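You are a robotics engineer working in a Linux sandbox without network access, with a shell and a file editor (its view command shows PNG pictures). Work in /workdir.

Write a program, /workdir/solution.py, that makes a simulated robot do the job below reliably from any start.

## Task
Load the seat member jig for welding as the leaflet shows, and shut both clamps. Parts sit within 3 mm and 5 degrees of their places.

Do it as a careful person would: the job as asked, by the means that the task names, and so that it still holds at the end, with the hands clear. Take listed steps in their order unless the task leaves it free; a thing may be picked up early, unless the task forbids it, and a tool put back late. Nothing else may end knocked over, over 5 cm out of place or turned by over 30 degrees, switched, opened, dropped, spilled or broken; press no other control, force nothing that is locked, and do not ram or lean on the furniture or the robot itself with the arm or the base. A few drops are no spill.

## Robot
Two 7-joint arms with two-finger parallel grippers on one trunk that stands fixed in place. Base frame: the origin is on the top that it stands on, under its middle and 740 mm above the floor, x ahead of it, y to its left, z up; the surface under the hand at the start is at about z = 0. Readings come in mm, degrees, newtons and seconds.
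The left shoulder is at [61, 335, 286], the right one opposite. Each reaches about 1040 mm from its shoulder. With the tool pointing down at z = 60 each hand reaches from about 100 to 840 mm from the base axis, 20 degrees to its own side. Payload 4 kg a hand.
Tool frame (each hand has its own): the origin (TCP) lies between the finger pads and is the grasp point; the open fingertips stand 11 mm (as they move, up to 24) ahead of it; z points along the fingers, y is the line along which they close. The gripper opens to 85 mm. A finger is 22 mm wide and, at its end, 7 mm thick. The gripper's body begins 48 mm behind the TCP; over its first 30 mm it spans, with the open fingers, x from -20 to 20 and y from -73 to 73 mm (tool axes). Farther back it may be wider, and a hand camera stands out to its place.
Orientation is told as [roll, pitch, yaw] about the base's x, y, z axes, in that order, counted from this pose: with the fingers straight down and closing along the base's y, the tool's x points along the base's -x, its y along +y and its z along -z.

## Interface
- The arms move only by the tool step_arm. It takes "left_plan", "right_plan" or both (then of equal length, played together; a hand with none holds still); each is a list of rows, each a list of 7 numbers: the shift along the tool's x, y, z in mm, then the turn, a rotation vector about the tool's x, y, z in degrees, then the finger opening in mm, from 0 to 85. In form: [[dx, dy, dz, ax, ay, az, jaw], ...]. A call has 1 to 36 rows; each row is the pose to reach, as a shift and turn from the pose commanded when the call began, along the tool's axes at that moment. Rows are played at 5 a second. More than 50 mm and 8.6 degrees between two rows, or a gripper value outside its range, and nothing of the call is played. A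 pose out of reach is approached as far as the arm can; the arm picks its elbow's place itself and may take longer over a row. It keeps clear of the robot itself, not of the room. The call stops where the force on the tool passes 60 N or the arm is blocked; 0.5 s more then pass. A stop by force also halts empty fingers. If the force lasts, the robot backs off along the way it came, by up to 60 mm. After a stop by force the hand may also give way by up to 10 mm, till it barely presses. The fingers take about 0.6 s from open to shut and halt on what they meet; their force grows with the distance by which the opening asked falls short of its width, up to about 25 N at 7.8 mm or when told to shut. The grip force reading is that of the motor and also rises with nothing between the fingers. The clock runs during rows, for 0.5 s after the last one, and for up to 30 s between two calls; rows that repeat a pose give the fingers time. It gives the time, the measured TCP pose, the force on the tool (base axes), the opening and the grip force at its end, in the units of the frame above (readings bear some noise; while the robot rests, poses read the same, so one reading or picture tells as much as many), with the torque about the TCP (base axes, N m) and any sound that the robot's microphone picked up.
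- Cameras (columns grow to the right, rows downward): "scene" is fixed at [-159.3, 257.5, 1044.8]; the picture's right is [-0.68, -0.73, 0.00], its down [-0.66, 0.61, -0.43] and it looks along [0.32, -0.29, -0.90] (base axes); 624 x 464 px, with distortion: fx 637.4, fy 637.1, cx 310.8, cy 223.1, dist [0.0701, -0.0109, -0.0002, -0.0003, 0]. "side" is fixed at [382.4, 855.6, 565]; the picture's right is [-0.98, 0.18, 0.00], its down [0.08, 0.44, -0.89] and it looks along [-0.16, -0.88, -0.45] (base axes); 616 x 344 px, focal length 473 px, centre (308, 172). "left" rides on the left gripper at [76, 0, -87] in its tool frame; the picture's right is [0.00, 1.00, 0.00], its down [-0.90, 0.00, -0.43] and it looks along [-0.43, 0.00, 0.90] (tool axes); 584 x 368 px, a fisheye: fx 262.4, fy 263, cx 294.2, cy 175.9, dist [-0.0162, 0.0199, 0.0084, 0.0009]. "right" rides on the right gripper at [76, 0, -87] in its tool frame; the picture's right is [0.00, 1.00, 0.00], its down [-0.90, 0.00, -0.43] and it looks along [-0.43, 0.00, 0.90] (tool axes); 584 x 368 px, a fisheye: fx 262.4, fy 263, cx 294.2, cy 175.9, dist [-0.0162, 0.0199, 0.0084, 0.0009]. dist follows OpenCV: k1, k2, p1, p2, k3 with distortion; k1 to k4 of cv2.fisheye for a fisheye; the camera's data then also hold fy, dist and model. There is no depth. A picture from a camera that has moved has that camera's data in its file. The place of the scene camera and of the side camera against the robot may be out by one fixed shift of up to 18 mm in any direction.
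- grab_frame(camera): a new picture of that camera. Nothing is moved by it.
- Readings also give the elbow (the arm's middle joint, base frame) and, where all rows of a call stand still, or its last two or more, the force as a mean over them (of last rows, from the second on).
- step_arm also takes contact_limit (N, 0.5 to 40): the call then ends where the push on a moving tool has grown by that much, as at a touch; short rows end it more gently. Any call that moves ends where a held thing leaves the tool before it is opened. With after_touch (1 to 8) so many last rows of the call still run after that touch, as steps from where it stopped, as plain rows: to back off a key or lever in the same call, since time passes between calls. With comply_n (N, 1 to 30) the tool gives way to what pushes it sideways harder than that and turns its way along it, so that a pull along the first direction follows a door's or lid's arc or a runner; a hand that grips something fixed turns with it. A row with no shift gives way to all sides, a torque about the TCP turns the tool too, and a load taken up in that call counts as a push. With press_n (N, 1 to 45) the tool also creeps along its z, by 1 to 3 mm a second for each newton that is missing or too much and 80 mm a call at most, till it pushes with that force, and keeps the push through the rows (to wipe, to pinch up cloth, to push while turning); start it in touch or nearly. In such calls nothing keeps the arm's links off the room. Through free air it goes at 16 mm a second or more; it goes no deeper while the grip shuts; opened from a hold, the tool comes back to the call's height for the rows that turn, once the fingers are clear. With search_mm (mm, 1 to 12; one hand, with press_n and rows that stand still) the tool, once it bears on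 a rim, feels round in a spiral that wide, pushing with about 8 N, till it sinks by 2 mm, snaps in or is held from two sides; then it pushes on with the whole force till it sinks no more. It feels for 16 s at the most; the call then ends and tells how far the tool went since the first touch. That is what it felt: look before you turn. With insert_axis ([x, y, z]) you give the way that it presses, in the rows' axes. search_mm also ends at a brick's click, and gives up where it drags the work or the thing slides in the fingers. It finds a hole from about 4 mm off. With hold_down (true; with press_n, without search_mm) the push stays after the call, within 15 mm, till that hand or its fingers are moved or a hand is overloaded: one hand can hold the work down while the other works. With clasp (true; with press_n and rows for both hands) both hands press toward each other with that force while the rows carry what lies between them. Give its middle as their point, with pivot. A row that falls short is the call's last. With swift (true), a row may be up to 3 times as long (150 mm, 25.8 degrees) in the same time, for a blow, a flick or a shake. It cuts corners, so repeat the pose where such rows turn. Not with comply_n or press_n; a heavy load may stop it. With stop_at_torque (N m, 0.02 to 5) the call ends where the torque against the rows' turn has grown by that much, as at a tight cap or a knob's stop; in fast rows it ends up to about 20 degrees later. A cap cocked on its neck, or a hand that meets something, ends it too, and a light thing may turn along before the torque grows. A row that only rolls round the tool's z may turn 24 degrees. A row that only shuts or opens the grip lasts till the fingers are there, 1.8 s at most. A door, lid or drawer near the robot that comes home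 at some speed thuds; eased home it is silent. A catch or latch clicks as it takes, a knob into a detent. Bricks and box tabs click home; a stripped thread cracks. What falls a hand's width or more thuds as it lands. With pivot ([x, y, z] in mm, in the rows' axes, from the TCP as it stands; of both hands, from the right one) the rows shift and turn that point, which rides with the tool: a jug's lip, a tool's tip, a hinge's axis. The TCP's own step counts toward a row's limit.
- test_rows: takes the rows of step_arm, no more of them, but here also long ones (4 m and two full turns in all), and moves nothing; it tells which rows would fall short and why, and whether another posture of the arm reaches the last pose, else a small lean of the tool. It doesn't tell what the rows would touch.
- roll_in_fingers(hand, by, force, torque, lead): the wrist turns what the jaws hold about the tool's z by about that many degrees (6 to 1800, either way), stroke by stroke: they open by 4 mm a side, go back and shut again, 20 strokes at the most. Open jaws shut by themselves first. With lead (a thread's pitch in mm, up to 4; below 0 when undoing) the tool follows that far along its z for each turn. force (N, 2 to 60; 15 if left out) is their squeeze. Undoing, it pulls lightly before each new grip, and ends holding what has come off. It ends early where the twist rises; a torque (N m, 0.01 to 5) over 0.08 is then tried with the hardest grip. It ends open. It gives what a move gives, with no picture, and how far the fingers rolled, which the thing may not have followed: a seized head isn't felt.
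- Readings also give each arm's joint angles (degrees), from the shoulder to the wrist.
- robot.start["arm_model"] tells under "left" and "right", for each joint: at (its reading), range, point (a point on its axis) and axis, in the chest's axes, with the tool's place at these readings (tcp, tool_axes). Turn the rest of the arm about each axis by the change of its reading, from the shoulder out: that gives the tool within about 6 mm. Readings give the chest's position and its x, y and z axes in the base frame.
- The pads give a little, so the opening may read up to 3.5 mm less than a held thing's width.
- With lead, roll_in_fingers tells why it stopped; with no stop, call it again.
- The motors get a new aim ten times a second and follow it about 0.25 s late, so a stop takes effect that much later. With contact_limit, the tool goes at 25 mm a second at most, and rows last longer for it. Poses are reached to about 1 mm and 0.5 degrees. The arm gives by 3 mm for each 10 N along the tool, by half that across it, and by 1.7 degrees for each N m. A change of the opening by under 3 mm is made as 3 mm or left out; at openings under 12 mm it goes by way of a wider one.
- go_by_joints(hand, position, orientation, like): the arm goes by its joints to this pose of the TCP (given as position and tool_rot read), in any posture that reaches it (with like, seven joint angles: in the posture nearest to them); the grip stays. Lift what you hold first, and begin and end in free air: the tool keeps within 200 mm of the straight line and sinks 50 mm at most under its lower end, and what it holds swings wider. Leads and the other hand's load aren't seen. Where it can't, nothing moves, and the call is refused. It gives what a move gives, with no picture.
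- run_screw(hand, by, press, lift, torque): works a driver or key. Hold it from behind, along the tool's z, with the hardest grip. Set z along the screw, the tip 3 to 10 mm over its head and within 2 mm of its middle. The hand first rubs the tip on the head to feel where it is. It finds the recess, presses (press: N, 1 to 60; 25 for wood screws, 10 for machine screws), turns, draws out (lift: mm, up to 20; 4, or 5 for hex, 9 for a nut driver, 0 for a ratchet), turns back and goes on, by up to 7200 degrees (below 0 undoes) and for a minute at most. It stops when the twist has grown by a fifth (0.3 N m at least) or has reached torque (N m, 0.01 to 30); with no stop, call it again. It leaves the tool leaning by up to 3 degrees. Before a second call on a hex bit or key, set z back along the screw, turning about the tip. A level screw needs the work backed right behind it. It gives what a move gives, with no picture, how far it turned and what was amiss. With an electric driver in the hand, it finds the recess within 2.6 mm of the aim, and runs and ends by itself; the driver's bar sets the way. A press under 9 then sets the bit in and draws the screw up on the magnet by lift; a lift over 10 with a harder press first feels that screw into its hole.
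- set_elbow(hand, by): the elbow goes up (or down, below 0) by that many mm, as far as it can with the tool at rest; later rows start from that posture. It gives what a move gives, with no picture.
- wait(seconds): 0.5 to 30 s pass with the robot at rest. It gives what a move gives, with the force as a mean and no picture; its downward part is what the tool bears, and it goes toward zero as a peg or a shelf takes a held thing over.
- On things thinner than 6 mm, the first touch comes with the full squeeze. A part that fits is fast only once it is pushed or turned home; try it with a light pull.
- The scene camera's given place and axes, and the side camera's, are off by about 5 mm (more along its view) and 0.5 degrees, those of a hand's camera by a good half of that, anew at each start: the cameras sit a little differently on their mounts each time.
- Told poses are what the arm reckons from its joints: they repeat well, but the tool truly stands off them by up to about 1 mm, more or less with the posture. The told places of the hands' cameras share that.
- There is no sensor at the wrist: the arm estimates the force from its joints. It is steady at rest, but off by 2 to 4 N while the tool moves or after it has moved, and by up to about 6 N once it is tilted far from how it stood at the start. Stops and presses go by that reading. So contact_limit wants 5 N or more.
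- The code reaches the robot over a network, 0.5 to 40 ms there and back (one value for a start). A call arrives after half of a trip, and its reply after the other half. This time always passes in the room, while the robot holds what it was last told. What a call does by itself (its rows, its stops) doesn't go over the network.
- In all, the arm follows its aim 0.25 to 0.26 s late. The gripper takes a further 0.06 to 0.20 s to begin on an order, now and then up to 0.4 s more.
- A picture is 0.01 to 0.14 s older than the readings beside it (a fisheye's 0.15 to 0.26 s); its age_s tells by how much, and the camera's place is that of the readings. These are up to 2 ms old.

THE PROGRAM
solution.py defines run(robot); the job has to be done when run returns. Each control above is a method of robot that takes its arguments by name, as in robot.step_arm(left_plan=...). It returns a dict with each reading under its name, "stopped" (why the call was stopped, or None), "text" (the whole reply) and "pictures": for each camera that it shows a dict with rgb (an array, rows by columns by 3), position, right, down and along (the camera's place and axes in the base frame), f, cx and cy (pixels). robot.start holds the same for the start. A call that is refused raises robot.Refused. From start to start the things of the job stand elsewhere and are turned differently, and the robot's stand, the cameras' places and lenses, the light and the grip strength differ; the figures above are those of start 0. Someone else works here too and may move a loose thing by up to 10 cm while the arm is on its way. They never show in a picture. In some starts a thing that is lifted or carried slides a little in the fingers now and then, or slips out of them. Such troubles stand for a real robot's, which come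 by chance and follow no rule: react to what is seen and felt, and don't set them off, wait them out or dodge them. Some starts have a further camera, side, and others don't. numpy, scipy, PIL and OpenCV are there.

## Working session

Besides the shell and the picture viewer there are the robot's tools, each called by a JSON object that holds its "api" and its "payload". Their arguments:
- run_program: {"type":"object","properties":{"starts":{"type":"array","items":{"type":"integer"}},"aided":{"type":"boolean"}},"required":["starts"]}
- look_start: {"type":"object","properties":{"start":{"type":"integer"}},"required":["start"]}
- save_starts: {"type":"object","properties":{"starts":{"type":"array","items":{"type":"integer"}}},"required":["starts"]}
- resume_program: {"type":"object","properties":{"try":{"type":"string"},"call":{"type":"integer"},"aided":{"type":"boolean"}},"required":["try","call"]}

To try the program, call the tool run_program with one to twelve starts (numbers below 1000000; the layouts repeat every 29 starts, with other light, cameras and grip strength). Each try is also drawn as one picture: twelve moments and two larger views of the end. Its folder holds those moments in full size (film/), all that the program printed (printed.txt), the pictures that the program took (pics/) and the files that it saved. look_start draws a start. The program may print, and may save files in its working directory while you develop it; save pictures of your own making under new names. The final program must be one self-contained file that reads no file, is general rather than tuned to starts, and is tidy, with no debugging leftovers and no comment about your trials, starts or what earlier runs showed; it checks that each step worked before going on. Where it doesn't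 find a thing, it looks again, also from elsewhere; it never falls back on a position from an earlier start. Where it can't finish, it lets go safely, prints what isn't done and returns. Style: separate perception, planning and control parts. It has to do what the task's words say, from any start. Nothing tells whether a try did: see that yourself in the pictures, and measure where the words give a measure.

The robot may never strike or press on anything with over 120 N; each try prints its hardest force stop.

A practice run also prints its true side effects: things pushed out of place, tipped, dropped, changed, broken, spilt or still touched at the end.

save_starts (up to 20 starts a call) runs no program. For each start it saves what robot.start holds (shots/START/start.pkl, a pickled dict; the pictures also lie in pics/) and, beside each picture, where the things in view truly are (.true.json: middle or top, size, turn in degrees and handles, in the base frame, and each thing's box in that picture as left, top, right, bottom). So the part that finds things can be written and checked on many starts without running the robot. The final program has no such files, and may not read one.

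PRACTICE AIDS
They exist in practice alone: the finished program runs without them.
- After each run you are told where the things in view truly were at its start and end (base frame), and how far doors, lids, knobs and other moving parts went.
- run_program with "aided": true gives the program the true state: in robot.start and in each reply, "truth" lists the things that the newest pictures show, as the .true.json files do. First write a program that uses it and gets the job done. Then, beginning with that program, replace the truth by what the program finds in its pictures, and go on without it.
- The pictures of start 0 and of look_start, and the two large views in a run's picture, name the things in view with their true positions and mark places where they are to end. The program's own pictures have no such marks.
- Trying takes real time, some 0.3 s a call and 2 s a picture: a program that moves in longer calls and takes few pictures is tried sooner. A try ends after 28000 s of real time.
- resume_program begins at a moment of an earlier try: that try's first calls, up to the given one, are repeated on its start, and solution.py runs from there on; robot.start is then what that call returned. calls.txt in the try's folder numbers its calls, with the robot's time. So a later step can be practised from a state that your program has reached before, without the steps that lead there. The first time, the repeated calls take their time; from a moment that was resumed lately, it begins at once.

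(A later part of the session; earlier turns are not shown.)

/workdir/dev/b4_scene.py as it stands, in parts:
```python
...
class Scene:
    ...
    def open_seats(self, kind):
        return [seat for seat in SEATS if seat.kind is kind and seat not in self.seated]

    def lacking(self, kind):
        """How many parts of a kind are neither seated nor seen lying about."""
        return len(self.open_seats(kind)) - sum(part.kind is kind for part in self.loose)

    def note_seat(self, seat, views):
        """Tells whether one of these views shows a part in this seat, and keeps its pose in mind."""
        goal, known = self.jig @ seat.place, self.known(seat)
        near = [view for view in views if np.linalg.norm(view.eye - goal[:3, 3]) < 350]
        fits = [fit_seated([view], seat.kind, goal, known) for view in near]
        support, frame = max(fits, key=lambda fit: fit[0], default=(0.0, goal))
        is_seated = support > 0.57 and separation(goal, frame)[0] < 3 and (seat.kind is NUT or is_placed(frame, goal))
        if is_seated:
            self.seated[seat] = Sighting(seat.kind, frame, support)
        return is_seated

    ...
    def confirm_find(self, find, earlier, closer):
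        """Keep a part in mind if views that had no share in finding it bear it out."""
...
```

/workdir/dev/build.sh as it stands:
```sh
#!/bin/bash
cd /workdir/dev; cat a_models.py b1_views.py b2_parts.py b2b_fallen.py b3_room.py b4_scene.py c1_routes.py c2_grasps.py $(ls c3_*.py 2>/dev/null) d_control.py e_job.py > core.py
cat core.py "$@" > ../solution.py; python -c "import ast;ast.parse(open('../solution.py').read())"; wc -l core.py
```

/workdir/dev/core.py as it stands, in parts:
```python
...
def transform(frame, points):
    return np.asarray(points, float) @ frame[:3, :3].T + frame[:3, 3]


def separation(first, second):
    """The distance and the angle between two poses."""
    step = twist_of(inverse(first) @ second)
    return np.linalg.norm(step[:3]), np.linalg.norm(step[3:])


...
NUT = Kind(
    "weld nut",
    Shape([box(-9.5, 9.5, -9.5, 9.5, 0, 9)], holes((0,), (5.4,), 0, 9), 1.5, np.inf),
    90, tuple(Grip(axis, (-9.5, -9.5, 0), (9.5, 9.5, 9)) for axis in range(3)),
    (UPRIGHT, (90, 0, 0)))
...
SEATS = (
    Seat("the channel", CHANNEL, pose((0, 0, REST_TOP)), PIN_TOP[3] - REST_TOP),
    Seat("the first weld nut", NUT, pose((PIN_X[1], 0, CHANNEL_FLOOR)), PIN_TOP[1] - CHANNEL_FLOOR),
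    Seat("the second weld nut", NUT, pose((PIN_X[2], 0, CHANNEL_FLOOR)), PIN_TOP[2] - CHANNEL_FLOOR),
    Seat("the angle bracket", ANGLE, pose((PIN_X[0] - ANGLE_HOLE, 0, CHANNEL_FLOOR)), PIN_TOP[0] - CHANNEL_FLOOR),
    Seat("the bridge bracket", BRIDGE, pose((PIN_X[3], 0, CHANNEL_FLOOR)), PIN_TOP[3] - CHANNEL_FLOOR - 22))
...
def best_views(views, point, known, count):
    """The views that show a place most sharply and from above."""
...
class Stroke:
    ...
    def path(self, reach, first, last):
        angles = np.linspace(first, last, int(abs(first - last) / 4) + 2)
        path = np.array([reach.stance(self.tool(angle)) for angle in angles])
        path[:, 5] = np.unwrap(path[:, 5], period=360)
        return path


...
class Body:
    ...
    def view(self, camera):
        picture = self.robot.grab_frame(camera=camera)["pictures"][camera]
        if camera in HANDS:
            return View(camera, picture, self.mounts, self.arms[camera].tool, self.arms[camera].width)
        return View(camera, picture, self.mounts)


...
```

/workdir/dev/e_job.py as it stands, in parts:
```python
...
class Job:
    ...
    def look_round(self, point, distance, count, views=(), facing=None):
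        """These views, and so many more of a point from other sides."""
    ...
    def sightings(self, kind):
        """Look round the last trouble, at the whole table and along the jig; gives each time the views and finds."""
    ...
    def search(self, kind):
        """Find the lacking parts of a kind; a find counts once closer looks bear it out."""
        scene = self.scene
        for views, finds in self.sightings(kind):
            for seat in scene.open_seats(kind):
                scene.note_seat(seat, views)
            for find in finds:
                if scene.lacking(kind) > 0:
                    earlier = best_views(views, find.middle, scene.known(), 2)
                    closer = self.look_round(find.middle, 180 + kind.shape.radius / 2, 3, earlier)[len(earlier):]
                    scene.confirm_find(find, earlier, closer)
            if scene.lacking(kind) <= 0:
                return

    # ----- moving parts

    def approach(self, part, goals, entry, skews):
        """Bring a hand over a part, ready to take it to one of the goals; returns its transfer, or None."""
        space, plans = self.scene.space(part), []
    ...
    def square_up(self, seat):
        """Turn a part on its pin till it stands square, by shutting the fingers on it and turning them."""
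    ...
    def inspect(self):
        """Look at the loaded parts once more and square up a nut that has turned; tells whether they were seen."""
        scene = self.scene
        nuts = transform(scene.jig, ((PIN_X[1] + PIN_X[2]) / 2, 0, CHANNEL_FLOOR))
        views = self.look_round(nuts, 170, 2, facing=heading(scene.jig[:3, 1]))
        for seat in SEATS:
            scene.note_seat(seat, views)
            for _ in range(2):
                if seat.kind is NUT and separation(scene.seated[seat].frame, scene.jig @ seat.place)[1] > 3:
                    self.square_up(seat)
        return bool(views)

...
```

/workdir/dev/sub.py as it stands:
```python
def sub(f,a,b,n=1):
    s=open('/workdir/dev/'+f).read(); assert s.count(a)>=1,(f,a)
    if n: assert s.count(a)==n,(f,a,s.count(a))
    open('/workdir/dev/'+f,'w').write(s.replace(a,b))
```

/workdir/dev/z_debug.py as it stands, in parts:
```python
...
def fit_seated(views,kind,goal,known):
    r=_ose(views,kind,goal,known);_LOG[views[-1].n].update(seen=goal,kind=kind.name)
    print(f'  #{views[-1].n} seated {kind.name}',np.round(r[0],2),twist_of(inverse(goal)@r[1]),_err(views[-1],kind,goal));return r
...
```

```bash
cd /workdir && cat dev/b2_parts.py dev/b2b_fallen.py
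```

```text
class Plan:
    """A level patch of cells, on which views and shapes are laid out as seen from an eye."""

    def __init__(self, centre, half, step, z):
        self.step, self.z, self.size = step, z, 2 * int(half / step) + 1
        self.corner = np.asarray(centre[:2]) - step * (self.size // 2)
        self.cells = level_grid(self.corner, (self.size, self.size), step, z)

    def locate(self, points, eye):
        """Column and row of the cells that the eye sees in line with these points."""
        sight = points - eye
        return (eye[:2] + sight[..., :2] * (self.z - eye[2]) / np.minimum(sight[..., 2:], -10) - self.corner) / self.step

    def shadow(self, shape, frame, eye):
        """1 on the cells that the eye sees in line with the shape."""
        mask = np.zeros((self.size, self.size), np.uint8)
        spots = np.int32(8 * self.locate(transform(frame, shape.corners), eye))
        for corners in np.split(spots, shape.starts):
            cv2.fillConvexPoly(mask, cv2.convexHull(corners), 1, shift=3)
        return mask

    def evidence(self, view, known):
        """1 where the view shows a thing, -1 where it shows bare table; and where it can tell."""
        pixels = view.project(self.cells)
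        told = sample(view.usable, pixels)
        for shape, frame in known:
            told *= 1 - cv2.dilate(self.shadow(shape, frame, view.eye), np.ones((3, 3)))
        return (1 - 2 * sample(view.bare, pixels)) * told, told


def match_silhouettes(plan, layers, kind, lie, count):
    """The best few rough poses of a part with its middle on the plan. layers pairs each eye with its evidence."""
    centre = plan.cells[plan.size // 2, plan.size // 2]
    posed = lambda point, yaw: kind.resting(lie, *point[:2], yaw, plan.z - kind.height(lie))
    radius = kind.shape.radius
    stamp = Plan(centre, 1.15 * radius + 4 * plan.step, plan.step, plan.z)
    yaws = np.linspace(0, kind.period if lie == UPRIGHT else 360, int(kind.period * radius / plan.step / 90) + 4,
                       endpoint=False)
    scores = np.zeros((len(yaws), plan.size, plan.size), np.float32)
    for score, frame in zip(scores, (posed(centre, yaw) for yaw in yaws)):
        for eye, evidence in layers:
            body = stamp.shadow(kind.shape, frame, eye)
            inner, outer = body - cv2.erode(body, np.ones((5, 5))), cv2.dilate(body, np.ones((5, 5))) - body
            kernel = 0.2 * body / body.sum() + 0.3 * inner / inner.sum() - 0.5 * outer / max(outer.sum(), 1)
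            score += cv2.filter2D(evidence, -1, kernel.astype(np.float32), borderType=cv2.BORDER_CONSTANT)
    width = max(3, int(radius / plan.step / 2))
    peaks = np.argwhere((scores == ndimage.maximum_filter(scores, (len(yaws) // 8 + 2, width, width), mode="wrap"))
                        & (scores > 0.25 * len(layers)))
    peaks = peaks[np.argsort(-scores[tuple(peaks.T)])[:count]]
    return [(scores[k, row, column] / len(layers), posed(plan.cells[row, column], yaws[k])) for k, row, column in peaks]


def best_views(views, point, known, count):
    """The views that show a place most sharply and from above."""
    def merit(view):
        clear = is_unhidden(view.eye, point[None], known)[0]
        around = point + np.array([direction(angle) for angle in range(0, 360, 45)]) * 25
        return clear * view.sees(around).mean() ** 2 * unit(view.eye - point)[2] ** 2 / view.pixel_size(point)
    merits = np.array([merit(view) for view in views])
    return [views[k] for k in np.argsort(-merits)[:count] if merits[k] > 0.3 * merits.max()]


def has_its_colour(views, kind, frame):
    """Whether the thing at this pose is golden or grey, as its kind should be."""
    points = transform(frame, 0.7 * (kind.shape.points - kind.shape.middle) + kind.shape.middle)
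    colours = np.vstack([sample(view.rgb, view.project(points))[view.sees(points)] for view in views])
    if not len(colours):
        return False
    red, green, blue = np.log(colours + 20).T
    golden = np.mean((red - blue > 0.35) & (green - blue > 0.25))
    coloured = np.mean(abs(red - blue) > 0.45)
    return golden > 0.3 if kind.golden else coloured < 0.4


SURE = 0.5


@dataclass(eq=False)
class Sighting:
    """A part that was seen, and how well it fitted the pictures."""
    kind: Kind
    frame: np.ndarray
    score: float

    @property
    def middle(self):
        return transform(self.frame, self.kind.shape.middle)


def inspect_place(views, kind, lie, centre, spread, known):
    """The best fit of a part that lies within spread of a place; None if there is none."""
    height = kind.height(lie)
    views = best_views(views, np.r_[centre[:2], height], known, 4)
    if not views:
        return None
    plan = Plan(centre, spread + 1.2 * kind.shape.radius, 0.7 + kind.shape.radius / 45, height)
    layers = [(view.eye, plan.evidence(view, known)[0]) for view in views]
    sightings = []
    for match, rough in match_silhouettes(plan, layers, kind, lie, 1 + 3 * kind.period // 360):
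        frame = fit_shape(views, kind.shape, rough, (5, 3, 2, 2), hiders=known)
        if has_its_colour(views, kind, frame):
            support = edge_support(views, kind.shape, frame, known)
            sightings.append(Sighting(kind, frame, 0.35 * match + 0.65 * support))
    return max(sightings, key=lambda sighting: sighting.score, default=None)


def find_parts(views, kind, lies, centre, spread, known, wanted=1):
    """Up to so many parts of a kind that the views show on the table within spread of a place."""
    plan = Plan(centre, spread + kind.shape.radius, 2 + kind.shape.radius / 40, 5.0)
    total, weight = np.zeros((2, plan.size, plan.size), np.float32)
    for view in views:
        evidence, told = plan.evidence(view, known)
        sight = view.eye - plan.cells
        trust = np.float32((sight[..., 2] / np.linalg.norm(sight, axis=2)) ** 4 * view.lens["f"] / sight[..., 2])
        total += trust * evidence
        weight += trust * told
    overhead = [(np.r_[centre[:2], 1e5], total / (weight + 0.02))]
    places, sightings = [], []
    roughs = [found for lie in lies for found in match_silhouettes(plan, overhead, kind, lie, 60)]
    for _, rough in sorted(roughs, key=lambda found: -found[0]):
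        place = transform(rough, kind.shape.middle)
        taken = places + [sighting.middle for sighting in sightings]
        if np.linalg.norm((place - centre)[:2]) > spread or any(np.linalg.norm(place - other) < 20 for other in taken):
            continue
        places.append(place)
        fits = filter(None, (inspect_place(views, kind, lie, place, 20, known) for lie in lies))
        best = max(fits, key=lambda sighting: sighting.score, default=None)
        if best and best.score > SURE and all(np.linalg.norm(best.middle - other.middle) > 15 for other in sightings):
            sightings.append(best)
        if len(sightings) == wanted or len(places) == wanted + 5:
            break
    return sightings


def share_shown(view, kind, frame, known):
    """The share of a part's outline in this view that other things don't hide."""
    seen, in_picture = (len(find_edges(view, kind.shape, frame, 2, hiders).points) for hiders in (known, ()))
    return seen / max(in_picture, 1)


# How far a part may shift and turn from where it is expected.
AS_SEEN = np.array([1.0, 1.0, 0.3, 1e-3, 1e-3, 3.0])
GRIPPED = np.array([1.0, 0.4, 0.3, 1e-3, 1e-3, 0.7])
IN_FINGERS = np.array([0.5, 0.4, 4.0, 0.7, 2.0, 0.7])
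ON_PINS = np.array([0.5, 0.5, 0.3, 0.5, 0.5, 5.0])
ON_PIVOT = np.array([0.3, 0.3, 0.3, 1e-3, 10.0, 1e-3])


def confirm_part(view, part, known):
    """The part's pose from close by; None if the view shows that it is no longer where it was seen."""
    if share_shown(view, part.kind, part.frame, known) < 0.6:
        return part.frame
    frame = fit_shape([view], part.kind.shape, part.frame, (8, 5, 3, 2), AS_SEEN, hiders=known)
    distance, angle = separation(part.frame, frame)
    in_place = distance < 6 and angle < 10 and edge_support([view], part.kind.shape, frame, known) > 0.35
    return frame if in_place else None


def fit_in_fingers(view, kind, frame, guesses, doubt, known):
    """The best fit of a part between the fingers from guesses of how it has moved; and its support."""
    closing = view.tool[:3, 1]
    axes = pose(transform(view.tool, (0, 0, 17)), (np.degrees(np.arcsin(closing[2])), 0, heading(closing) - 90))
    fits = []
    for guess in guesses:
        moved = axes @ twist(guess) @ inverse(axes) @ frame
        fitted = fit_shape([view], kind.shape, moved, (6, 4, 3, 2), doubt, axes, known)
        fits.append((edge_support([view], kind.shape, fitted, known) - 0.07 * np.count_nonzero(guess), fitted))
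    return max(fits, key=lambda fit: fit[0])[::-1]


def fit_gripped(view, kind, frame, known, is_square):
    """The pose of a part that the fingers have just shut on; None if it isn't near where it is expected."""
    if share_shown(view, kind, frame, known) < 0.6:
        return frame
    turns = (0,) if is_square else (-45, -36, -27, -18, -9, 9, 18, 27, 36, 45)
    guesses = [(push, 0, 0, 0, 0, turn) for push in range(-25, 26, 5) for turn in turns]
    frame, support = fit_in_fingers(view, kind, frame, guesses, GRIPPED, known)
    return frame if support > 0.35 else None


def fit_held(view, kind, held, known):
    """A held part's pose in the tool's frame, where it may have slid down or tipped; a heavy one may tip far."""
    def best_of(pushes, tips):
        guesses = [(push, 0, -drop, 0, tip, 0) for push, drop, tip in itertools.product(pushes, (0, 4, 8, -4), tips)]
        return fit_in_fingers(view, kind, view.tool @ held, guesses, IN_FINGERS, known)

    frame, support = best_of((0,), range(-16, 17, 8))
    if support < 0.62 and kind is not NUT:
        frame, support = best_of((0, -3, 3, -6, 6), range(-42, 43, 7))
    return inverse(view.tool) @ frame if support > 0.38 else held


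def is_placed(frame, goal):
    distance, angle = separation(goal, frame)
    return distance < 3 and angle < 4.5


def fit_seated(views, kind, goal, known):
    """How well the views bear out a part on the pins of this goal, and its pose; a nut may have turned there."""
    turns = range(-40, 41, 10) if kind is NUT else (0,)
    fits = [fit_shape(views, kind.shape, goal @ pose(rpy=(0, 0, turn)), (4, 3, 2, 2), ON_PINS, hiders=known)
            for turn in turns]
    return max(((edge_support(views, kind.shape, frame, known), frame) for frame in fits), key=lambda fit: fit[0])


def lever_angle(views, mount, known):
    """How far a clamp's lever stands open."""
    fits = []
    for angle in range(0, 100, 8):
        frame = fit_shape(views, LEVER, mount @ pose(rpy=(0, angle, 0)), (6, 4, 2), ON_PIVOT, mount, known)
        fits.append((edge_support(views, LEVER, frame, known), twist_of(inverse(mount) @ frame)[4]))
    return max(fits)[1]


def is_gone(views, part):
    """Whether the views show bare table where a part lay."""
    points = transform(part.frame, 0.8 * (part.kind.shape.points - part.kind.shape.middle) + part.kind.shape.middle)
    bare = np.concatenate([sample(view.bare, view.project(points))[view.sees(points)] for view in views])
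    return len(bare) > len(points) / 2 and bare.mean() > 0.7


def strange_edges(view, known, blur):
    """Maps of the edges that no known thing accounts for, one for each of 16 ways they may run.

    A crowd of edges, as in print, counts for little.
    """
    smooth = cv2.GaussianBlur(view.tones, (0, 0), 0.7)
    sharp = smooth - cv2.GaussianBlur(view.tones, (0, 0), 2.5)
    slopes = np.sum((cv2.Sobel(sharp, cv2.CV_32F, 1, 0) + 1j * cv2.Sobel(sharp, cv2.CV_32F, 0, 1)) ** 2, 2)
    chosen = cv2.Canny(np.uint8(np.clip(smooth, 0, 255)), 12, 20, L2gradient=True)
    for shape, frame in known:
        points = transform(frame, shape.points)
        pieces = points[:, None] + [[-2.0], [2.0]] * (shape.tangents @ frame[:3, :3].T)[:, None]
        pixels = view.project(pieces[is_unhidden(view.eye, points, known)])
        cv2.polylines(chosen, list(np.int32(np.round(pixels))), False, 0)
    strength = (chosen > 0) * cv2.erode(view.usable, np.ones((5, 5))) * np.clip((np.sqrt(abs(slopes)) - 8) / 16, 0, 1)
    field = ndimage.gaussian_filter(strength * slopes / (abs(slopes) + 1e-9), blur) * 2.5 * blur
    field /= np.maximum(abs(field), 1)
    maps = [np.float32(np.maximum(-(field * np.exp(-2j * np.pi * k / 16)).real, 0)) for k in range(16)]
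    return [layer - cv2.GaussianBlur(layer, (0, 0), 4 * blur) for layer in maps]


def even_directions(count):
    """So many directions, spread evenly over the sphere from top to bottom."""
    z, turn = np.linspace(1, -1, count), np.pi * (3 - np.sqrt(5)) * np.arange(count)
    return np.c_[np.sqrt(1 - z * z) * np.cos(turn), np.sqrt(1 - z * z) * np.sin(turn), z]


def edge_volumes(views, cells, step, directions, known):
    """For each direction and cell, how well the views bear out a strange edge that runs there that way."""
    total, count = np.zeros((len(directions), *cells.shape[:3]), np.float32), np.zeros(cells.shape[:3], np.float32)
    for view in views:
        pixels, blur = view.project(cells), 0.75 * step / view.pixel_size(cells.mean((0, 1, 2)))
        found = np.stack([sample(layer, pixels) for layer in strange_edges(view, known, blur)])
        rates = np.complex64([(view.project(cells + axis) - pixels) @ (1, 1j) for axis in np.eye(3)])
        for volume, along in zip(total, np.float32(directions)):
            way = np.round(np.angle(np.tensordot(along, rates, 1)) * len(found) / np.pi).astype(int) % len(found)
            volume += np.take_along_axis(found, way[None], 0)[0]
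        count += sample(view.usable, pixels)
    total /= np.maximum(count, len(views) / 2)
    return total


def gaps_to(known, points):
    """How far each point is from the table and from the known things; below 0 inside them."""
    return np.min([points[:, 2]] + [shape.distance(transform(inverse(frame), points)) for shape, frame in known], 0)


def all_turns(kind):
    """Turns of a part that cover all the ways in which it can look different, about 12 degrees apart."""
    for up, yaw in itertools.product(even_directions(260), range(0, 360, 12)):
        if heading(up) % 360 < kind.period and (kind is not NUT or up[2] > -0.1):
            yield pose(rpy=(0, -np.degrees(np.arccos(up[2])), yaw)) @ pose(rpy=(0, 0, -heading(up)))


FALLEN_HEIGHT = 75.0
ANY_WAY = np.full(6, 20.0)
LEVEL = np.array([20.0, 20.0, 20.0, 1e-3, 1e-3, 20.0])


def fallen_guesses(views, kind, centre, spread, known):
    """Rough poses of a part that may lie in any way, the best first, by trying all turns at all places."""
    shape, step = kind.shape, min(kind.shape.radius / 7, 6.0)
    border, size = int(shape.radius / step) + 2, (int(FALLEN_HEIGHT / step) + 1, *[2 * int(spread / step) + 1] * 2)
    corner = np.r_[centre[:2] - spread, 0.0]
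    cells = corner + step * (np.moveaxis(np.indices(np.add(size, 2 * border))[::-1], 0, -1) - border)
    directions = even_directions(140)[:70]
    volumes = edge_volumes(views, cells, step, directions, known)
    volumes[:, gaps_to(known, cells.reshape(-1, 3)).reshape(cells.shape[:3]) < -0.8 * step] = -1
    toward_eyes, guesses = unit(np.mean([view.eye for view in views], 0) - centre), []
    for turn in all_turns(kind):
        chosen = shape.outline(shape.middle + 0.7 * CLOSE_BY * toward_eyes @ turn[:3, :3])
        chosen = chosen[np.linspace(0, len(chosen) - 1, 48).astype(int)]
        offsets = np.round(transform(turn, shape.points[chosen] - shape.middle) / step).astype(int) + border
        scores = np.zeros(size, np.float32)
        for (x, y, z), k in zip(offsets, abs(transform(turn, shape.tangents[chosen]) @ directions.T).argmax(1)):
            scores += volumes[k, z:z + size[0], y:y + size[1], x:x + size[2]]
        for _ in range(2):
            best = np.array(np.unravel_index(scores.argmax(), size))
            guesses.append((scores.max(), pose(corner + step * best[::-1]) @ turn @ pose(-shape.middle)))
            scores[tuple(slice(max(0, k - 4), k + 5) for k in best)] = -np.inf
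    return [frame for _, frame in sorted(guesses, key=lambda guess: -guess[0])]


def levelled(kind, frame):
    """The pose turned into the nearest of the part's ways of resting; None if none is near."""
    ups = np.array([twin[2, :3] for lie in kind.lies for twin in kind.twins(pose(rpy=lie))]) @ frame[:3, :3].T
    up, middle = ups[ups[:, 2].argmax()], pose(transform(frame, kind.shape.middle))
    if up[2] < np.cos(np.radians(15)):
        return None
    turn = unit(np.cross(up, UP)) * np.degrees(np.arccos(min(up[2], 1.0)))
    return middle @ twist(np.r_[0, 0, 0, turn]) @ inverse(middle) @ frame


def fallen_score(views, kind, frame, known):
    """How well the views bear out a part at this pose; 0 where it couldn't rest there."""
    if abs(gaps_to(known, transform(frame, kind.shape.points)).min()) > 2.5 or not has_its_colour(views, kind, frame):
        return 0.0
    shown = np.mean([share_shown(view, kind, frame, known) for view in views])
    return min(1, shown + 0.25) * edge_support(views, kind.shape, frame, known)


def fit_fallen(views, kind, rough, known):
    """A part that may lie in any way, fitted from a rough pose; level, unless it clearly leans."""
    frame = fit_shape(views, kind.shape, rough, (6, 4, 3, 2, 2), ANY_WAY, hiders=known)
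    fits = [Sighting(kind, frame, fallen_score(views, kind, frame, known) - 0.07)]
    level = levelled(kind, frame)
    if level is not None:
        level = fit_shape(views, kind.shape, level, (4, 3, 2), LEVEL, hiders=known)
        fits.append(Sighting(kind, level, fallen_score(views, kind, level, known)))
    return max(fits, key=lambda fit: fit.score)


def find_fallen(views, kind, centre, spread, known):
    """Up to three places near this one where a part seems to have fallen, also on the jig; the likeliest first."""
    is_near = lambda first, second: np.linalg.norm(first - second) < 0.5 * kind.shape.radius
    tried, fits, sightings = [], [], []
    for rough in fallen_guesses(views, kind, centre, spread, known):
        place = transform(rough, kind.shape.middle)
        if len(tried) < 80 and sum(is_near(place, other) for other in tried) < 12:
            tried.append(place)
            fits.append(fit_fallen(views, kind, rough, known))
    for fit in sorted(fits, key=lambda fit: -fit.score):
        if fit.score > 0.45 and not any(is_near(fit.middle, other.middle) for other in sightings):
            sightings.append(fit)
    return sightings[:3]
```

```bash
cd /workdir && cat dev/c2_grasps.py dev/d_control.py; cat dev/show.sh
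```

```text
TILT_LIMITS = (58.0, 67.0)
HOVER = 55.0
TIGHTEST = -0.9
SQUARE, ASKEW = (0,), tuple(range(-36, 46, 9))


def holds(kind, frame, goal):
    """Ways to hold a part on its way from one pose to another, as (cost, load)."""
    ups = np.array([frame[2, :3], goal[2, :3]])
    steepest = np.clip(np.degrees(np.arccos(np.clip(ups[0] @ ups[1], -1, 1))) / 2 + 7, *TILT_LIMITS)
    for grip in kind.grips:
        axis, low, high = np.eye(3)[grip.axis], np.array(grip.low, float), np.array(grip.high, float)
        if np.any(abs(ups @ axis) > (0.75, 0.35)):
            continue
        centre, size = (low + high) / 2, (high - low) * (1 - axis)
        face = np.array(list(itertools.product(*(np.arange(0.5 - side / 2, side / 2) if side else [0.0]
                                                 for side in size))))
        face = face[kind.shape.distance(centre + face + (grip.width / 2 - 0.7) * axis) < 0]
        tip, shifts = fingertip_reach(grip.width), np.arange(-18.0, 18.1, 1.5)
        for turn, lift in itertools.product(range(0, 360, 6), (2.0, 4.5, 8.0, 11.5, 15.0)):
            z = Rotation.from_rotvec(turn * axis, degrees=True).apply(np.roll(axis, 1))
            x = np.cross(axis, z)
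            tilts = np.degrees(np.arccos(np.clip(-ups @ z, -1, 1)))
            if tilts.max() > steepest:
                continue
            depths = np.min([(abs(up) @ size / 2 - lift + up @ x * shifts - abs(up @ x) * PAD_HALF_WIDTH) / -(up @ z)
                             for up in ups], 0)
            covered = (abs(face @ x - shifts[:, None]) < PAD_HALF_WIDTH) & (face @ z < depths[:, None])
            area = covered.sum(1) + 1e-3
            off_centre = np.linalg.norm(np.cross(covered @ face / area[:, None], ups[1]), axis=1)
            costs = 250 / area + off_centre / 2
            costs += grip.penalty + tilts.mean() / 9 + lift / 8
            for k, sense in itertools.product(np.unique(np.clip(costs.argmin() + [-4, 0, 4], 0, len(shifts) - 1)), (1, -1)):
                if area[k] >= 20:
                    tool = np.eye(4)
                    tool[:3] = np.column_stack([sense * x, sense * axis, z, centre + shifts[k] * x + (depths[k] - tip) * z])
                    yield costs[k] + 2 * (k != costs.argmin()), Load(kind, grip, inverse(tool), grip.width)


def between(first, second, count=6):
    """Tool poses on a straight line, all turned like the first."""
    return [shifted(first, share * (second - first)[:3, 3]) for share in np.linspace(0, 1, count)]


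@dataclass
class Transfer:
    """How a part gets from where it lies to a goal, which it enters from entry mm above."""
    load: Load
    skew: float
    gap: float
    hover: np.ndarray
    pick: np.ndarray
    goal: np.ndarray
    entry: float

    @property
    def lifted(self):
        return shifted(self.hover, 5 * UP)

    @property
    def place(self):
        return self.goal @ inverse(self.load.held)

    @property
    def above(self):
        return shifted(self.place, (self.entry + self.load.margin + 2) * UP)

    def resembles(self, other):
        return is_alike(self.pick, other.pick) and is_alike(self.place, other.place)


def is_alike(first, second):
    return sum(separation(first, second)) < 13


def release_opening(load):
    return max(load.width + 7, 13.0)


def withdrawn(tool, entry):
    """Where the hand goes once it has let go: straight up from the pins, and backward on the table."""
    return shifted(tool, (entry + 30) * UP if entry else -45 * tool[:3, 2])


def placing_clearance(space, load, goal, entry):
    """How clear the hand stays as it lowers a part to its goal, lets go and withdraws."""
    place = goal @ inverse(load.held)
    coming, going = (between(place, end, 4) for end in (shifted(place, (entry + load.margin) * UP), withdrawn(place, entry)))
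    return min(space.hand_clearance(coming, load.width),
               space.adding(load.kind.shape, goal).hand_clearance(going, release_opening(load)))


def strain(spare):
    """The cost of a posture that has so many degrees to spare."""
    return np.where(spare > 1, np.maximum(0, 14 - spare) / 3, np.inf)


def placings(reach, space, load, goals, entry):
    """The goals that a held part can be put at, as (cost, how far the wrist is wound there, goal)."""
    for goal in goals:
        place = goal @ inverse(load.held)
        _, _, wound, spare = reach.posture(np.array([place, shifted(place, (entry + load.margin + 2) * UP)]))
        if spare.min() > 1 and space.forearm_clearance(reach, [place]) > 0:
            clearance = placing_clearance(space, load, goal, entry)
            if clearance >= 0:
                yield strain(spare.min()) + max(0, 1.5 - clearance), wound[0], goal


def picking_ways(space, load, frame, pick, width):
    """Clear ways to come down on a part and lift it, as (cost, gap between the fingers, hover pose)."""
    with_part = space.adding(load.kind.shape, frame)
    gaps = [min(width + slack, JAW_OPEN) for slack in (22, 12)]
    if max(with_part.hand_clearance([pick], gap) for gap in gaps) < TIGHTEST:
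        return
    for way in [UP] if -pick[2, 2] > 0.999 else [-pick[:3, 2], UP]:
        hover = shifted(pick, HOVER * way)
        lifting = between(pick, shifted(hover, 5 * UP))
        if space.load_clearance(lifting[1:], load) > min(1, space.load_clearance([pick], load) - 0.5):
            shut = space.hand_clearance(lifting, width)
            for extra, gap in zip((0, 2), gaps):
                clearance = min(shut, with_part.hand_clearance(between(pick, hover), gap))
                if clearance >= TIGHTEST:
                    yield extra + max(0, 4 - clearance) + 6 * max(0, -clearance), gap, hover


def transfers(reach, space, part, goals, entry, wound_now, skews=SQUARE):
    """An arm's ways to take a part to one of the goals, as (cost, transfer), best first.

    skews lists by how much the fingers may stand askew to faces that they span with their width.
    """
    middle, order, queue, places = pose(part.middle), itertools.count(), [], {}
    turned = np.array([middle @ pose(rpy=(0, 0, skew)) @ inverse(middle) @ part.frame for skew in skews])
    for cost, load in holds(part.kind, part.frame, goals[0]):
        picks = turned @ inverse(load.held)
        _, _, wounds, spares = reach.posture(picks)
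        for skew, pick, wound, extra in zip(skews, picks, wounds, strain(spares)):
            if not skew or load.width < 2 * PAD_HALF_WIDTH:
                extra += min(abs(skew), 18) / 3 + abs(wound - wound_now) / 300
                heapq.heappush(queue, (cost + extra, next(order), (load, skew, pick, wound)))
    while queue and np.isfinite(queue[0][0]):
        cost, _, option = heapq.heappop(queue)
        if isinstance(option, Transfer):
            yield cost, option
            continue
        load, skew, pick, wound = option
        ways = picking_ways(space, load, part.frame, pick, load.width * abs(direction(skew)).sum())
        way = min((way for way in ways if reach.spare(way[2]) > 1), key=lambda way: way[0], default=None)
        if way is None or space.forearm_clearance(reach, [pick]) < 0:
            continue
        eye = transform(pick, HAND_EYE)
        cost += 1.5 * (not space.in_sight(eye, part.middle)) + 4 * max(0, 0.6 - unit(eye - part.middle)[2])
        if load not in places:
            places[load] = list(placings(reach, space, load, goals, entry))
        for extra, place_wound, goal in places[load]:
            total = cost + way[0] + extra + abs(place_wound - wound) / 150
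            heapq.heappush(queue, (total, next(order), Transfer(load, skew, *way[1:], pick, goal, entry)))


def touches(part, angle):
    """Poses of the shut fingers just short of a part that they would push this way, as (cost, pose)."""
    shape, way, tips = part.kind.shape, direction(angle), gripper_points(0)[0]
    tips, steps = tips[tips[:, 2] > -10], np.arange(-shape.radius - 20, shape.radius, 1.5)
    bottom = transform(part.frame, shape.corners)[:, 2].min()
    for turn, lift, aside in itertools.product((0, 90, 180, 270), (2.5, 6, 11, 17), (0, -0.3, 0.3)):
        place = np.r_[part.middle[:2], bottom + lift + fingertip_reach(0)] + aside * shape.radius * direction(angle + 90)
        tool = tool_pose(place, (0, 0, angle + turn))
        swept = transform(inverse(part.frame), transform(tool, tips) + steps[:, None, None] * way)
        gaps = shape.distance(swept.reshape(-1, 3)).reshape(len(steps), -1).min(1)
        for k in np.flatnonzero((gaps[:-3] > 2) & (gaps[1:-2] <= 2) & (gaps[3:] < 0)):
            glancing = 1.5 - (gaps[k] - gaps[k + 1])
            yield 3 * glancing + (turn % 180 == 0) / 3 + lift / 15 + 2 * abs(aside), shifted(tool, steps[k] * way)


def shoves(reach, space, part):
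    """An arm's ways to push a part to where it has more room, as first and last pose, best first."""
    points, lengths, options = transform(part.frame, part.kind.shape.points) + 2 * UP, np.arange(0, 41, 2), []
    for angle in range(0, 360, 15):
        gaps = np.array([space.distance(points + length * direction(angle)) for length in lengths])
        is_free = np.cumprod(np.all(gaps > min(gaps[0].min(), 0) - 0.5, 1)) * (lengths > 2)
        room = is_free * (np.minimum(gaps, 25).mean(1) + lengths / 40)
        if is_free.any():
            push = (lengths[room.argmax()] + 3) * direction(angle)
            options += [(cost - room.max(), first, shifted(first, push)) for cost, first in touches(part, angle)]
    with_part = space.adding(part.kind.shape, part.frame)
    for _, first, last in sorted(options, key=lambda option: option[0]):
        down, up = (between(end, shifted(end, HOVER * UP), 4) for end in (first, last))
        if (reach.spare(*down, *up) > 1 and with_part.hand_clearance(down, 0) > 0
                and space.hand_clearance(between(first, last, 10) + up, 0) > 0
                and space.forearm_clearance(reach, [first, last]) > 0):
            yield first, last


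def free_spots(space, reaches, jig, kind, near):
    """Places before the jig with room to set a part down and take it anew, the handiest first."""
    spots = transform(jig, level_grid((-360, -260), (34, 9), 20.0, 4.0).reshape(-1, 3))
    room = np.min([space.distance(spots + z * UP, 200.0) for z in (0, 60)], 0) - kind.shape.radius
    tools = lambda reach: np.array([tool_pose(spot + 25 * UP, (0, 0, heading(reach.shoulder - spot))) for spot in spots])
    spare = np.max([reach.posture(tools(reach))[3] for reach in reaches], 0)
    costs = np.linalg.norm(spots - near, axis=1) / 50 + np.maximum(60 - room, 0) / 6 + np.maximum(20 - spare, 0) / 3
    chosen = []
    for k in np.argsort(costs):
        roomy = room[k] > -0.4 * kind.shape.radius and spots[k, 0] > 60
        if roomy and all(np.linalg.norm(spots[k] - other) > 70 for other in chosen):
            chosen.append(spots[k])
    return chosen


def parking_goals(kind, lie, spot):
    return [kind.resting(lie, *spot[:2], yaw) for yaw in range(0, 360, 30)]


def better_lies(kind, frame):
    """The ways of resting that leave a part no further from upright than it is; the best first."""
    lean = lambda lie: -pose(rpy=lie)[2, 2]
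    return [lie for lie in sorted(kind.lies + kind.tumbles, key=lean) if lean(lie) < 0.5 - frame[2, 2]]


# =============================================================================
# Control: moving the arms and working the grippers
# =============================================================================

FELL_SHORT = "the arm fell short"


class Setback(Exception):
    """A step didn't work out; the job may try it again."""


class Impasse(Exception):
    """The job can't be finished."""


class Body:
    """The robot: its latest readings, its cameras and its two arms."""

    def __init__(self, robot):
        self.robot, self.readings = robot, robot.start
        self.mounts = {}
        self.arms = {hand: Arm(self, hand) for hand in HANDS}

    def call(self, control, **arguments):
        """Use a control that moves or waits; returns why it was stopped, if it was."""
        try:
            self.readings = getattr(self.robot, control)(**arguments)
        except self.robot.Refused as refusal:
            raise Setback(f"{control} was refused: {refusal}") from refusal
        return self.readings["stopped"]

    def heard(self, sound):
        return any(sound in said for said in self.readings["text"].split("heard:")[1:])

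    def view(self, camera):
        picture = self.robot.grab_frame(camera=camera)["pictures"][camera]
        if camera in HANDS:
            return View(camera, picture, self.mounts, self.arms[camera].tool, self.arms[camera].width)
        return View(camera, picture, self.mounts)


class Arm:
    """One arm with its gripper. aim is the pose that it was last told to take, and load what it holds."""

    MAX_ROWS = 36

    def __init__(self, body, hand):
        self.body, self.hand = body, hand
        self.reach = Reach(body.readings, hand)
        self.aim = self.tool
        self.opening = float(np.clip(self.width, 0, JAW_OPEN))
        self.load = None

    def _read(self, name):
        return np.array(self.body.readings[f"{self.hand}_{name}"], float)

    @property
    def tool(self):
        return tool_pose(self._read("position"), self._read("tool_rot"))

    @property
    def stance(self):
        return self.reach.stance(self.aim, self._read("joint angles")[6])

    @property
    def wound(self):
        return float(self.reach.posture(self.aim[None])[2][0])

    @property
    def width(self):
        return float(self._read("gripper_width"))

    @property
    def force(self):
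        return self._read("ft_force")

    @property
    def is_tangled(self):
        """Whether the upper arm has swung round or back, or the wrist has folded the other way."""
        _, lean, roll, _, _, flex, _ = self._read("joint angles")
        return lean < -10 or abs(roll) > 110 or flex < 0

    @property
    def is_holding(self):
        return self.load is not None and self.spans(self.load.grip.width, self.load.width)

    def spans(self, least, most):
        """Whether the shut fingers stand as they should on a thing of such a width."""
        return max(least - 4, 1.0) < self.width < most + 3

    def _rows(self, tools):
        """Rows that lead through these poses, with turns that run on past half a circle."""
        rows, last = [], np.zeros(3)
        for tool in tools:
            row = twist_of(inverse(self.aim) @ tool)
            other_way = row[3:] - 360 * unit(row[3:])
            last = min((row[3:], other_way), key=lambda turn: np.linalg.norm(turn - last))
            rows.append([round(float(value), 3) for value in (*row[:3], *last, self.opening)])
        return {f"{self.hand}_plan": rows}

    def _play(self, tools, **options):
        stopped = self.body.call("step_arm", **self._rows(tools), **options)
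        distance, angle = separation(tools[-1], self.tool)
        if stopped or distance > 5 or angle > 2.5:
            self.aim = self.tool
            return stopped or FELL_SHORT
        lag = twist_of(inverse(tools[-1]) @ self.tool)
        self.aim = tools[-1] @ twist(lag * (0.0 if options else 0.25))
        return None

    def would_reach(self, path):
        """Ask the robot whether it can follow this path."""
        path = next(fine for fine in (subdivide(path, 40 * k, 12 * k)[1:] for k in (1, 1.5, 2, 3, 4, 8))
                    if len(fine) <= self.MAX_ROWS or len(path) > self.MAX_ROWS)
        if not len(path):
            return True
        path = path[np.unique(np.linspace(0, len(path) - 1, self.MAX_ROWS).round().astype(int))]
        try:
            return "every row is in reach" in self.body.robot.test_rows(**self._rows(tools_along(path)))["text"]
        except self.body.robot.Refused:
            return False

    def follow(self, path, pace=40.0, **options):
        """Go along a path at up to pace mm a row, easing in and out; returns why it stopped, if it did."""
        fine = subdivide(path, pace / 8, min(7.0, 1.5 + pace / 6) / 8)
        marks = [0]
        while marks[-1] < len(fine) - 1:
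            left = len(fine) - 1 - marks[-1]
            marks.append(marks[-1] + min(8, 2 + marks[-1], 2 + left // 3, left))
        tools = list(tools_along(fine[marks[1:] or marks]))
        while tools:
            count = next((k for k, tool in enumerate(tools) if separation(self.aim, tool)[1] > 160), len(tools))
            count = min(count, self.MAX_ROWS)
            stopped = self._play(tools[:count], **options)
            if stopped:
                return stopped
            tools = tools[count:]
        return None

    def line_to(self, tool, pace=40.0, **options):
        start = self.stance
        goal = np.r_[tool[:3, 3], start[3:] + wrap(tool_rpy(tool) - start[3:])]
        return self.follow(np.array([start, goal]), pace, **options)

    def travel(self, route):
        """Follow a route through free air; tells whether the arm reached its end."""
        for leg in zip(route, route[1:]):
            stopped = self.follow(np.array(leg), 40.0 if self.load is None else 25.0)
            if stopped == FELL_SHORT:
                return False
            if stopped:
                raise Setback(f"the {self.hand} hand was stopped on its way: {stopped}")
        return True

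    def rub(self, about):
        """Press lightly on what the load has met, and shift and turn it a little in this frame."""
        pressing = shifted(self.aim, -1.5 * UP)
        steps = ((0, 0), (1.8, 0), (-1.8, 0), (-1.4, 1.1), (1.4, 1.1), (1.4, -1.1), (-1.4, -1.1), (0, 0))
        self._play([about @ pose((0, across, 0), (0, 0, turn)) @ inverse(about) @ pressing
                    for first, second in zip(steps, steps[1:]) for across, turn in np.linspace(first, second, 3)])

    def set_jaws(self, opening):
        self.opening = float(np.clip(opening, 0, JAW_OPEN))
        self._play([self.aim] * 2)

    def settle(self):
        self.body.call("wait", seconds=0.5)

    def untangle(self, azimuth):
        """From high above the table, go by the joints to the usual posture at a lookout."""
        tool = self.reach.lookout(azimuth)
        self.body.call("go_by_joints", hand=self.hand, position=tool[:3, 3].tolist(),
                       orientation=tool_rpy(tool).tolist(), like=self.reach.usual_joints(azimuth))
        self.aim = self.tool

    def raise_elbow(self):
        """Bring the elbow back up where it has drifted to one side."""
        highest = self.reach.posture(self.tool[None])[0][0]
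        elbow = self._read("elbow")
        if np.linalg.norm(highest - elbow) > 70:
            self.body.call("set_elbow", hand=self.hand, by=float(highest[2] - elbow[2] + 5))
            self.aim = self.tool
#!/bin/bash
# show.sh RUN [width]: condensed debug log
grep -v "seated\|^  t=.*CL.*w [0-9.]* *$" /workdir/runs/$1/debug.txt | awk '/unreachable/{c++; if(c>1) next} !/unreachable/{c=0} /NONE [0-9]*s$/{d++; if(d>1) next} !/NONE [0-9]*s$/{d=0} {print}' | sed 's/do\/\|load\/\|_pl \|_dl\/\|_ap\/\|_sh\/\|line_to\///g; s/bracket //; s/  */ /g' | cut -c1-${2:-170}
```

```bash
cd /workdir && cat > /tmp/p1.py <<'EOF'
import sys; sys.path.insert(0,'dev')
from sub import sub
sub('dev/b4_scene.py', '''        """Tells whether one of these views shows a part in this seat, and keeps its pose in mind."""
        goal, known = self.jig @ seat.place, self.known(seat)
        near = [view for view in views if np.linalg.norm(view.eye - goal[:3, 3]) < 350]
        fits = [fit_seated([view], seat.kind, goal, known) for view in near]
        support, frame = max(fits, key=lambda fit: fit[0], default=(0.0, goal))
''', '''        """Tells whether at least half of these views show a part in this seat, and keeps its pose in mind."""
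        goal, known = self.jig @ seat.place, self.known(seat)
        fits = sorted((fit_seated([view], seat.kind, goal, known) for view in views), key=lambda fit: fit[0])
        support, frame = fits[len(fits) // 2] if fits else (0.0, goal)
''')
sub('dev/e_job.py', '''        scene = self.scene
        for views, finds in self.sightings(kind):
            for seat in scene.open_seats(kind):
                scene.note_seat(seat, views)
            for find in finds:
                if scene.lacking(kind) > 0:
                    earlier = best_views(views, find.middle, scene.known(), 2)
                    closer = self.look_round(find.middle, 180 + kind.shape.radius / 2, 3, earlier)[len(earlier):]
                    scene.confirm_find(find, earlier, closer)
            if scene.lacking(kind) <= 0:
                return
''', '''        scene = self.scene
        for seat in scene.open_seats(kind):
            middle = transform(scene.jig @ seat.place, kind.shape.middle)
            if self.trouble_spot is not None and np.linalg.norm((self.trouble_spot - middle)[:2]) < 30:
                scene.note_seat(seat, self.look_round(middle, 140 + kind.shape.radius / 2, 3))
        if scene.lacking(kind) <= 0:
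            return
        for views, finds in self.sightings(kind):
            for find in finds:
                if scene.lacking(kind) > 0:
                    earlier = best_views(views, find.middle, scene.known(), 2)
                    closer = self.look_round(find.middle, 180 + kind.shape.radius / 2, 3, earlier)[len(earlier):]
                    scene.confirm_find(find, earlier, closer)
            if scene.lacking(kind) <= 0:
                return
''')
sub('dev/e_job.py', '''        for seat in SEATS:
            scene.note_seat(seat, views)
            for _ in range(2):
                if seat.kind is NUT and separation(scene.seated[seat].frame, scene.jig @ seat.place)[1] > 3:
                    self.square_up(seat)
''', '''        for seat in (seat for seat in SEATS if seat.kind is NUT):
            scene.note_seat(seat, views)
            for _ in range(2):
                if separation(scene.seated[seat].frame, scene.jig @ seat.place)[1] > 3:
                    self.square_up(seat)
''')
sub('dev/e_job.py', '''"""Look at the loaded parts once more and square up a nut that has turned; tells whether they were seen."""''', '''"""Look at the nuts once more and square up one that has turned; tells whether they were seen."""''')
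EOF
python /tmp/p1.py; dev/build.sh z_debug.py; cat dev/z_debug.py | head -130
```

```text
2322 core.py


# ---------------- development logging (not part of the final program)
import pickle, sys, time, traceback
np.set_printoptions(precision=1, suppress=True, linewidth=200)
_TXT=[];_print=print
def print(*a,file=None):
    _TXT.append(' '.join(map(str,a)).replace('load/<genexpr>/move/','').replace('<genexpr>/','').replace('; the commanded pose is now the measured one','').replace("['contact_limit']",'CL'))
    if not _TXT[-1].startswith(' '): _print(_TXT[-1][:130])
_LOG=[];_run=run;_J={}
def _stack():
    f=sys._getframe(2);n=[]
    while f:
        if f.f_code.co_name not in('call','_play','follow','wrapped','run','<module>','<listcomp>','view','_view','look','<lambda>') and 'self' in f.f_locals and type(f.f_locals['self']).__name__ in('Job','Arm'): n.append(f.f_code.co_name)
        f=f.f_back
    return '/'.join(n[::-1])
def _view(self,camera):
    r=self.robot.grab_frame(camera=camera);picture=r['pictures'][camera];tr=r.get('truth');tr=tr['things'] if isinstance(tr,dict) else tr
    v=View(camera,picture,self.mounts,self.arms[camera].tool,self.arms[camera].width) if camera in HANDS else View(camera,picture,self.mounts);v.n=len(_LOG)
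    pic=dict(picture);pic['rgb']=cv2.imencode('.png',picture['rgb'])[1]
    sc=_J['job'].scene if 'job' in _J else None
    room=None
    if sc and not np.array_equal(sc.room.heights,_J.get('room')) and sc.loose: _J['room']=sc.room.heights.copy();room=_J['room'].astype(np.int16)
    _LOG.append(dict(cam=camera,room=room,load=self.arms[camera].load and self.arms[camera].load.held if camera in HANDS else None,tag=_stack(),pic=pic,tool=v.tool,width=self.arms[camera].width if camera in HANDS else None,truth=tr,mounts={k:m.copy() for k,m in self.mounts.items()},jig=sc and sc.jig,t=self.readings['t'],seated=sc and {s.name:f.frame for s,f in sc.seated.items()},clamps=sc and dict(sc.clamps),loose=sc and [(p.kind.name,p.frame) for p in sc.loose]))
    return v
Body.view=_view
_ocall=Body.call
def _call(self,control,**a):
    s=_ocall(self,control,**a);r=self.readings
    h='left' if 'left_plan' in a else 'right' if 'right_plan' in a else a.get('hand')
    st=_stack();extra=[l for l in str(r.get('text','')).split('\n') if 'sound' in l.lower() or 'click' in l or 'thud' in l]
    if s or extra or (h and ('rub' in st or len(a)>1) and control=='step_arm' and not st.endswith('take/line_to')):
        print(f"  t={r['t']:.0f} {st} {h} {[k for k in a if not k.endswith('plan')]}",*([np.array(r[h+'_position']),np.array(r[h+'_tool_rot']),'F',np.array(r[h+'_ft_force']),'w',r[h+'_gripper_width']] if h else []),(s or '')[:110],*[e[:150] for e in extra])
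    return s
Body.call=_call
_ofif=fit_in_fingers;_SUP=[0]
def fit_in_fingers(*a):
    r=_ofif(*a);_SUP[0]=round(r[1],2);return r
_ofit=fit_held
def fit_held(view,kind,held,*a,**k):
    r=_ofit(view,kind,held,*a,**k);_LOG[view.n].update(kind=kind.name,held0=held.copy(),held1=r.copy())
    print(f'  #{view.n} held {kind.name} change',twist_of(r@inverse(held)),'support',_SUP[0],_err(view,kind,view.tool@r));return r
_ocon=confirm_part
def confirm_part(view,part,known):
    r=_ocon(view,part,known);f=fit_shape([view],part.kind.shape,part.frame,(8,5,3,2),hiders=known)
    print(f'  #{view.n} confirm {part.kind.name}',twist_of(inverse(part.frame)@f),round(edge_support([view],part.kind.shape,f,known),2));_LOG[view.n].update(kind=part.kind.name,seen=f)
    return r
_ogr=fit_gripped
def fit_gripped(view,kind,frame,known,*a):
    r=_ogr(view,kind,frame,known,*a);_LOG[view.n].update(kind=kind.name,seen=frame if r is None else r,expected=frame)
    print(f'  #{view.n} gripped {kind.name}',*(['NONE',_err(view,kind,frame)] if r is None else [twist_of(inverse(frame)@r),_err(view,kind,r)]),'support',_SUP[0]);return r
_ose=fit_seated
def fit_seated(views,kind,goal,known):
    r=_ose(views,kind,goal,known);_LOG[views[-1].n].update(seen=goal,kind=kind.name)
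    print(f'  #{views[-1].n} seated {kind.name}',np.round(r[0],2),twist_of(inverse(goal)@r[1]),_err(views[-1],kind,goal));return r
_olv=lever_angle
def lever_angle(views,mount,known):
    r=_olv(views,mount,known);print(f'  #{views[-1].n} lever',np.round(r,2),[(t['name'][:3],t['now']) for t in _LOG[-1]['truth'] or [] if 'now' in t]);return r
def _err(view,kind,frame):
    m=transform(frame,kind.shape.middle);T=[t for t in _LOG[view.n]['truth'] or [] if kind.name in t['name']]
    if not T: return ''
    t=min(T,key=lambda t:np.linalg.norm(m-t['centre']));return f"true-est {np.array(t['centre'])-m} tilt {t.get('tilt')}"
def _desc(sc,p): return (p.kind.name[:5],round(np.degrees(np.arccos(np.clip(p.frame[2,2],-1,1)))),transform(inverse(sc.jig),p.middle).round().tolist(),round(float(p.score),2))
def _tru(sc,views,kind): return {(tuple(transform(inverse(sc.jig),t['centre']).round().tolist()),t.get('tilt')) for v in views for t in _LOG[v.n]['truth'] or [] if kind.name in t['name']}
_ofl=Scene.find_laid_out
def _fl(self,views):
    _ofl(self,views);print(f'  #{views[-1].n} loose:',[_desc(self,p) for p in self.loose])
    for kind in (CHANNEL,NUT,ANGLE,BRIDGE):
        if self.lacking(kind)>0: print('LACKING',kind.name,_tru(self,views,kind))
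Scene.find_laid_out=_fl
_osi=Job.sightings
def _si(self,kind):
    for views,finds in _osi(self,kind):
        print(f'  #{[v.n for v in views]} finds',[_desc(self.scene,p) for p in finds],'true',_tru(self.scene,views,kind));yield views,finds
Job.sightings=_si
_ocf=Scene.confirm_find
def _cf(self,find,earlier,closer):
    n=len(self.loose);_ocf(self,find,earlier,closer);print(f'  #{[v.n for v in closer]} confirm_find',_desc(self,self.loose[-1]) if len(self.loose)>n else 'REJECTED')
Scene.confirm_find=_cf
_oap=Job.approach
def _ap(self,part,goals,entry,skews):
    t=time.process_time();r=_oap(self,part,goals,entry,skews)
    print('  approach',part.kind.name,'entry',round(entry),'goal tilt',round(np.degrees(np.arccos(np.clip(goals[0][2,2],-1,1)))),*((self.arm.hand,'axis',r.load.grip.axis,'skew',r.skew,'gap',r.gap,tool_rpy(r.pick).round(),tool_rpy(r.place).round()) if r else ('NONE',)),f'{time.process_time()-t:.0f}s');return r
Job.approach=_ap
_owr=Arm.would_reach
def _wr(self,path):
    rb=self.body.robot
    class Spy:
        Refused=rb.Refused
        def test_rows(s,**a):
            try: r=rb.test_rows(**a)
            except rb.Refused as e: _J['why']=str(e);raise
            _J['why']=r['text'];_J['rows']=len(next(iter(a.values())));return r
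    self.body.robot=Spy();r=_owr(self,path);self.body.robot=rb
    if not r: print('  unreachable',_stack()[-24:],self.hand,path[-1].round(),_J.get('rows'),_J['why'].split('(')[-1][:100],self._read('joint angles').round())
    return r
Arm.would_reach=_wr
_opl=Arm._play
def _pl(self,tools,**o):
    r=_opl(self,tools,**o)
    if r==FELL_SHORT: print('  SHORT',_stack(),self.hand,tools[-1][:3,3],tool_rpy(tools[-1]),np.round(separation(tools[-1],self.tool),1),self._read('joint angles'),[l for l in self.body.readings['text'].split('\n') if not l.startswith(('left_','right_','t:','chest'))])
    return r
Arm._play=_pl
_oinit=Job.__init__
def _init(self,robot): _oinit(self,robot);_J['job']=self
Job.__init__=_init
_olg=Job.let_go
def _lg(self): print(' '+traceback.format_exc());_olg(self)
Job.let_go=_lg
_oun=Arm.untangle
def _un(self,az):
    j=self._read('joint angles');_oun(self,az);print('  untangled',self.hand,j,'->',self._read('joint angles'))
Arm.untangle=_un
_osh=Job.shove
def _sh(self,part):
    d=_desc(self.scene,part);t=time.process_time();r=_osh(self,part);print('  shove',d,r,f'{time.process_time()-t:.0f}s');return r
Job.shove=_sh
def run(robot):
    t=time.process_time()
    try: _run(robot)
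    except Exception: print(' '+traceback.format_exc());print(traceback.format_exc().strip().split('\n')[-1])
    finally: pickle.dump(_LOG,open('log.pkl','wb'));print('cpu',round(time.process_time()-t));open('debug.txt','w').write('\n'.join(_TXT)+'\n')Traceback (most recent call last):
  File "/tmp/p1.py", line 3, in <module>
    sub('dev/b4_scene.py', '''        """Tells whether one of these views shows a part in this seat, and keeps its pose in mind."""
    ~~~^^^^^^^^^^^^^^^^^^^^^^^^^^^^^^^^^^^^^^^^^^^^^^^^^^^^^^^^^^^^^^^^^^^^^^^^^^^^^^^^^^^^^^^^^^^^^^^^^^^^^^^^^^^^^^^^^^^^^^^^^^^^
            goal, known = self.jig @ seat.place, self.known(seat)
            ^^^^^^^^^^^^^^^^^^^^^^^^^^^^^^^^^^^^^^^^^^^^^^^^^^^^^
    ...<6 lines>...
            support, frame = fits[len(fits) // 2] if fits else (0.0, goal)
            ^^^^^^^^^^^^^^^^^^^^^^^^^^^^^^^^^^^^^^^^^^^^^^^^^^^^^^^^^^^^^^
    ''')
    ^^^^
  File "/workdir/dev/sub.py", line 2, in sub
    s=open('/workdir/dev/'+f).read(); assert s.count(a)>=1,(f,a)
      ~~~~^^^^^^^^^^^^^^^^^^^
FileNotFoundError: [Errno 2] No such file or directory: '/workdir/dev/dev/b4_scene.py'
```

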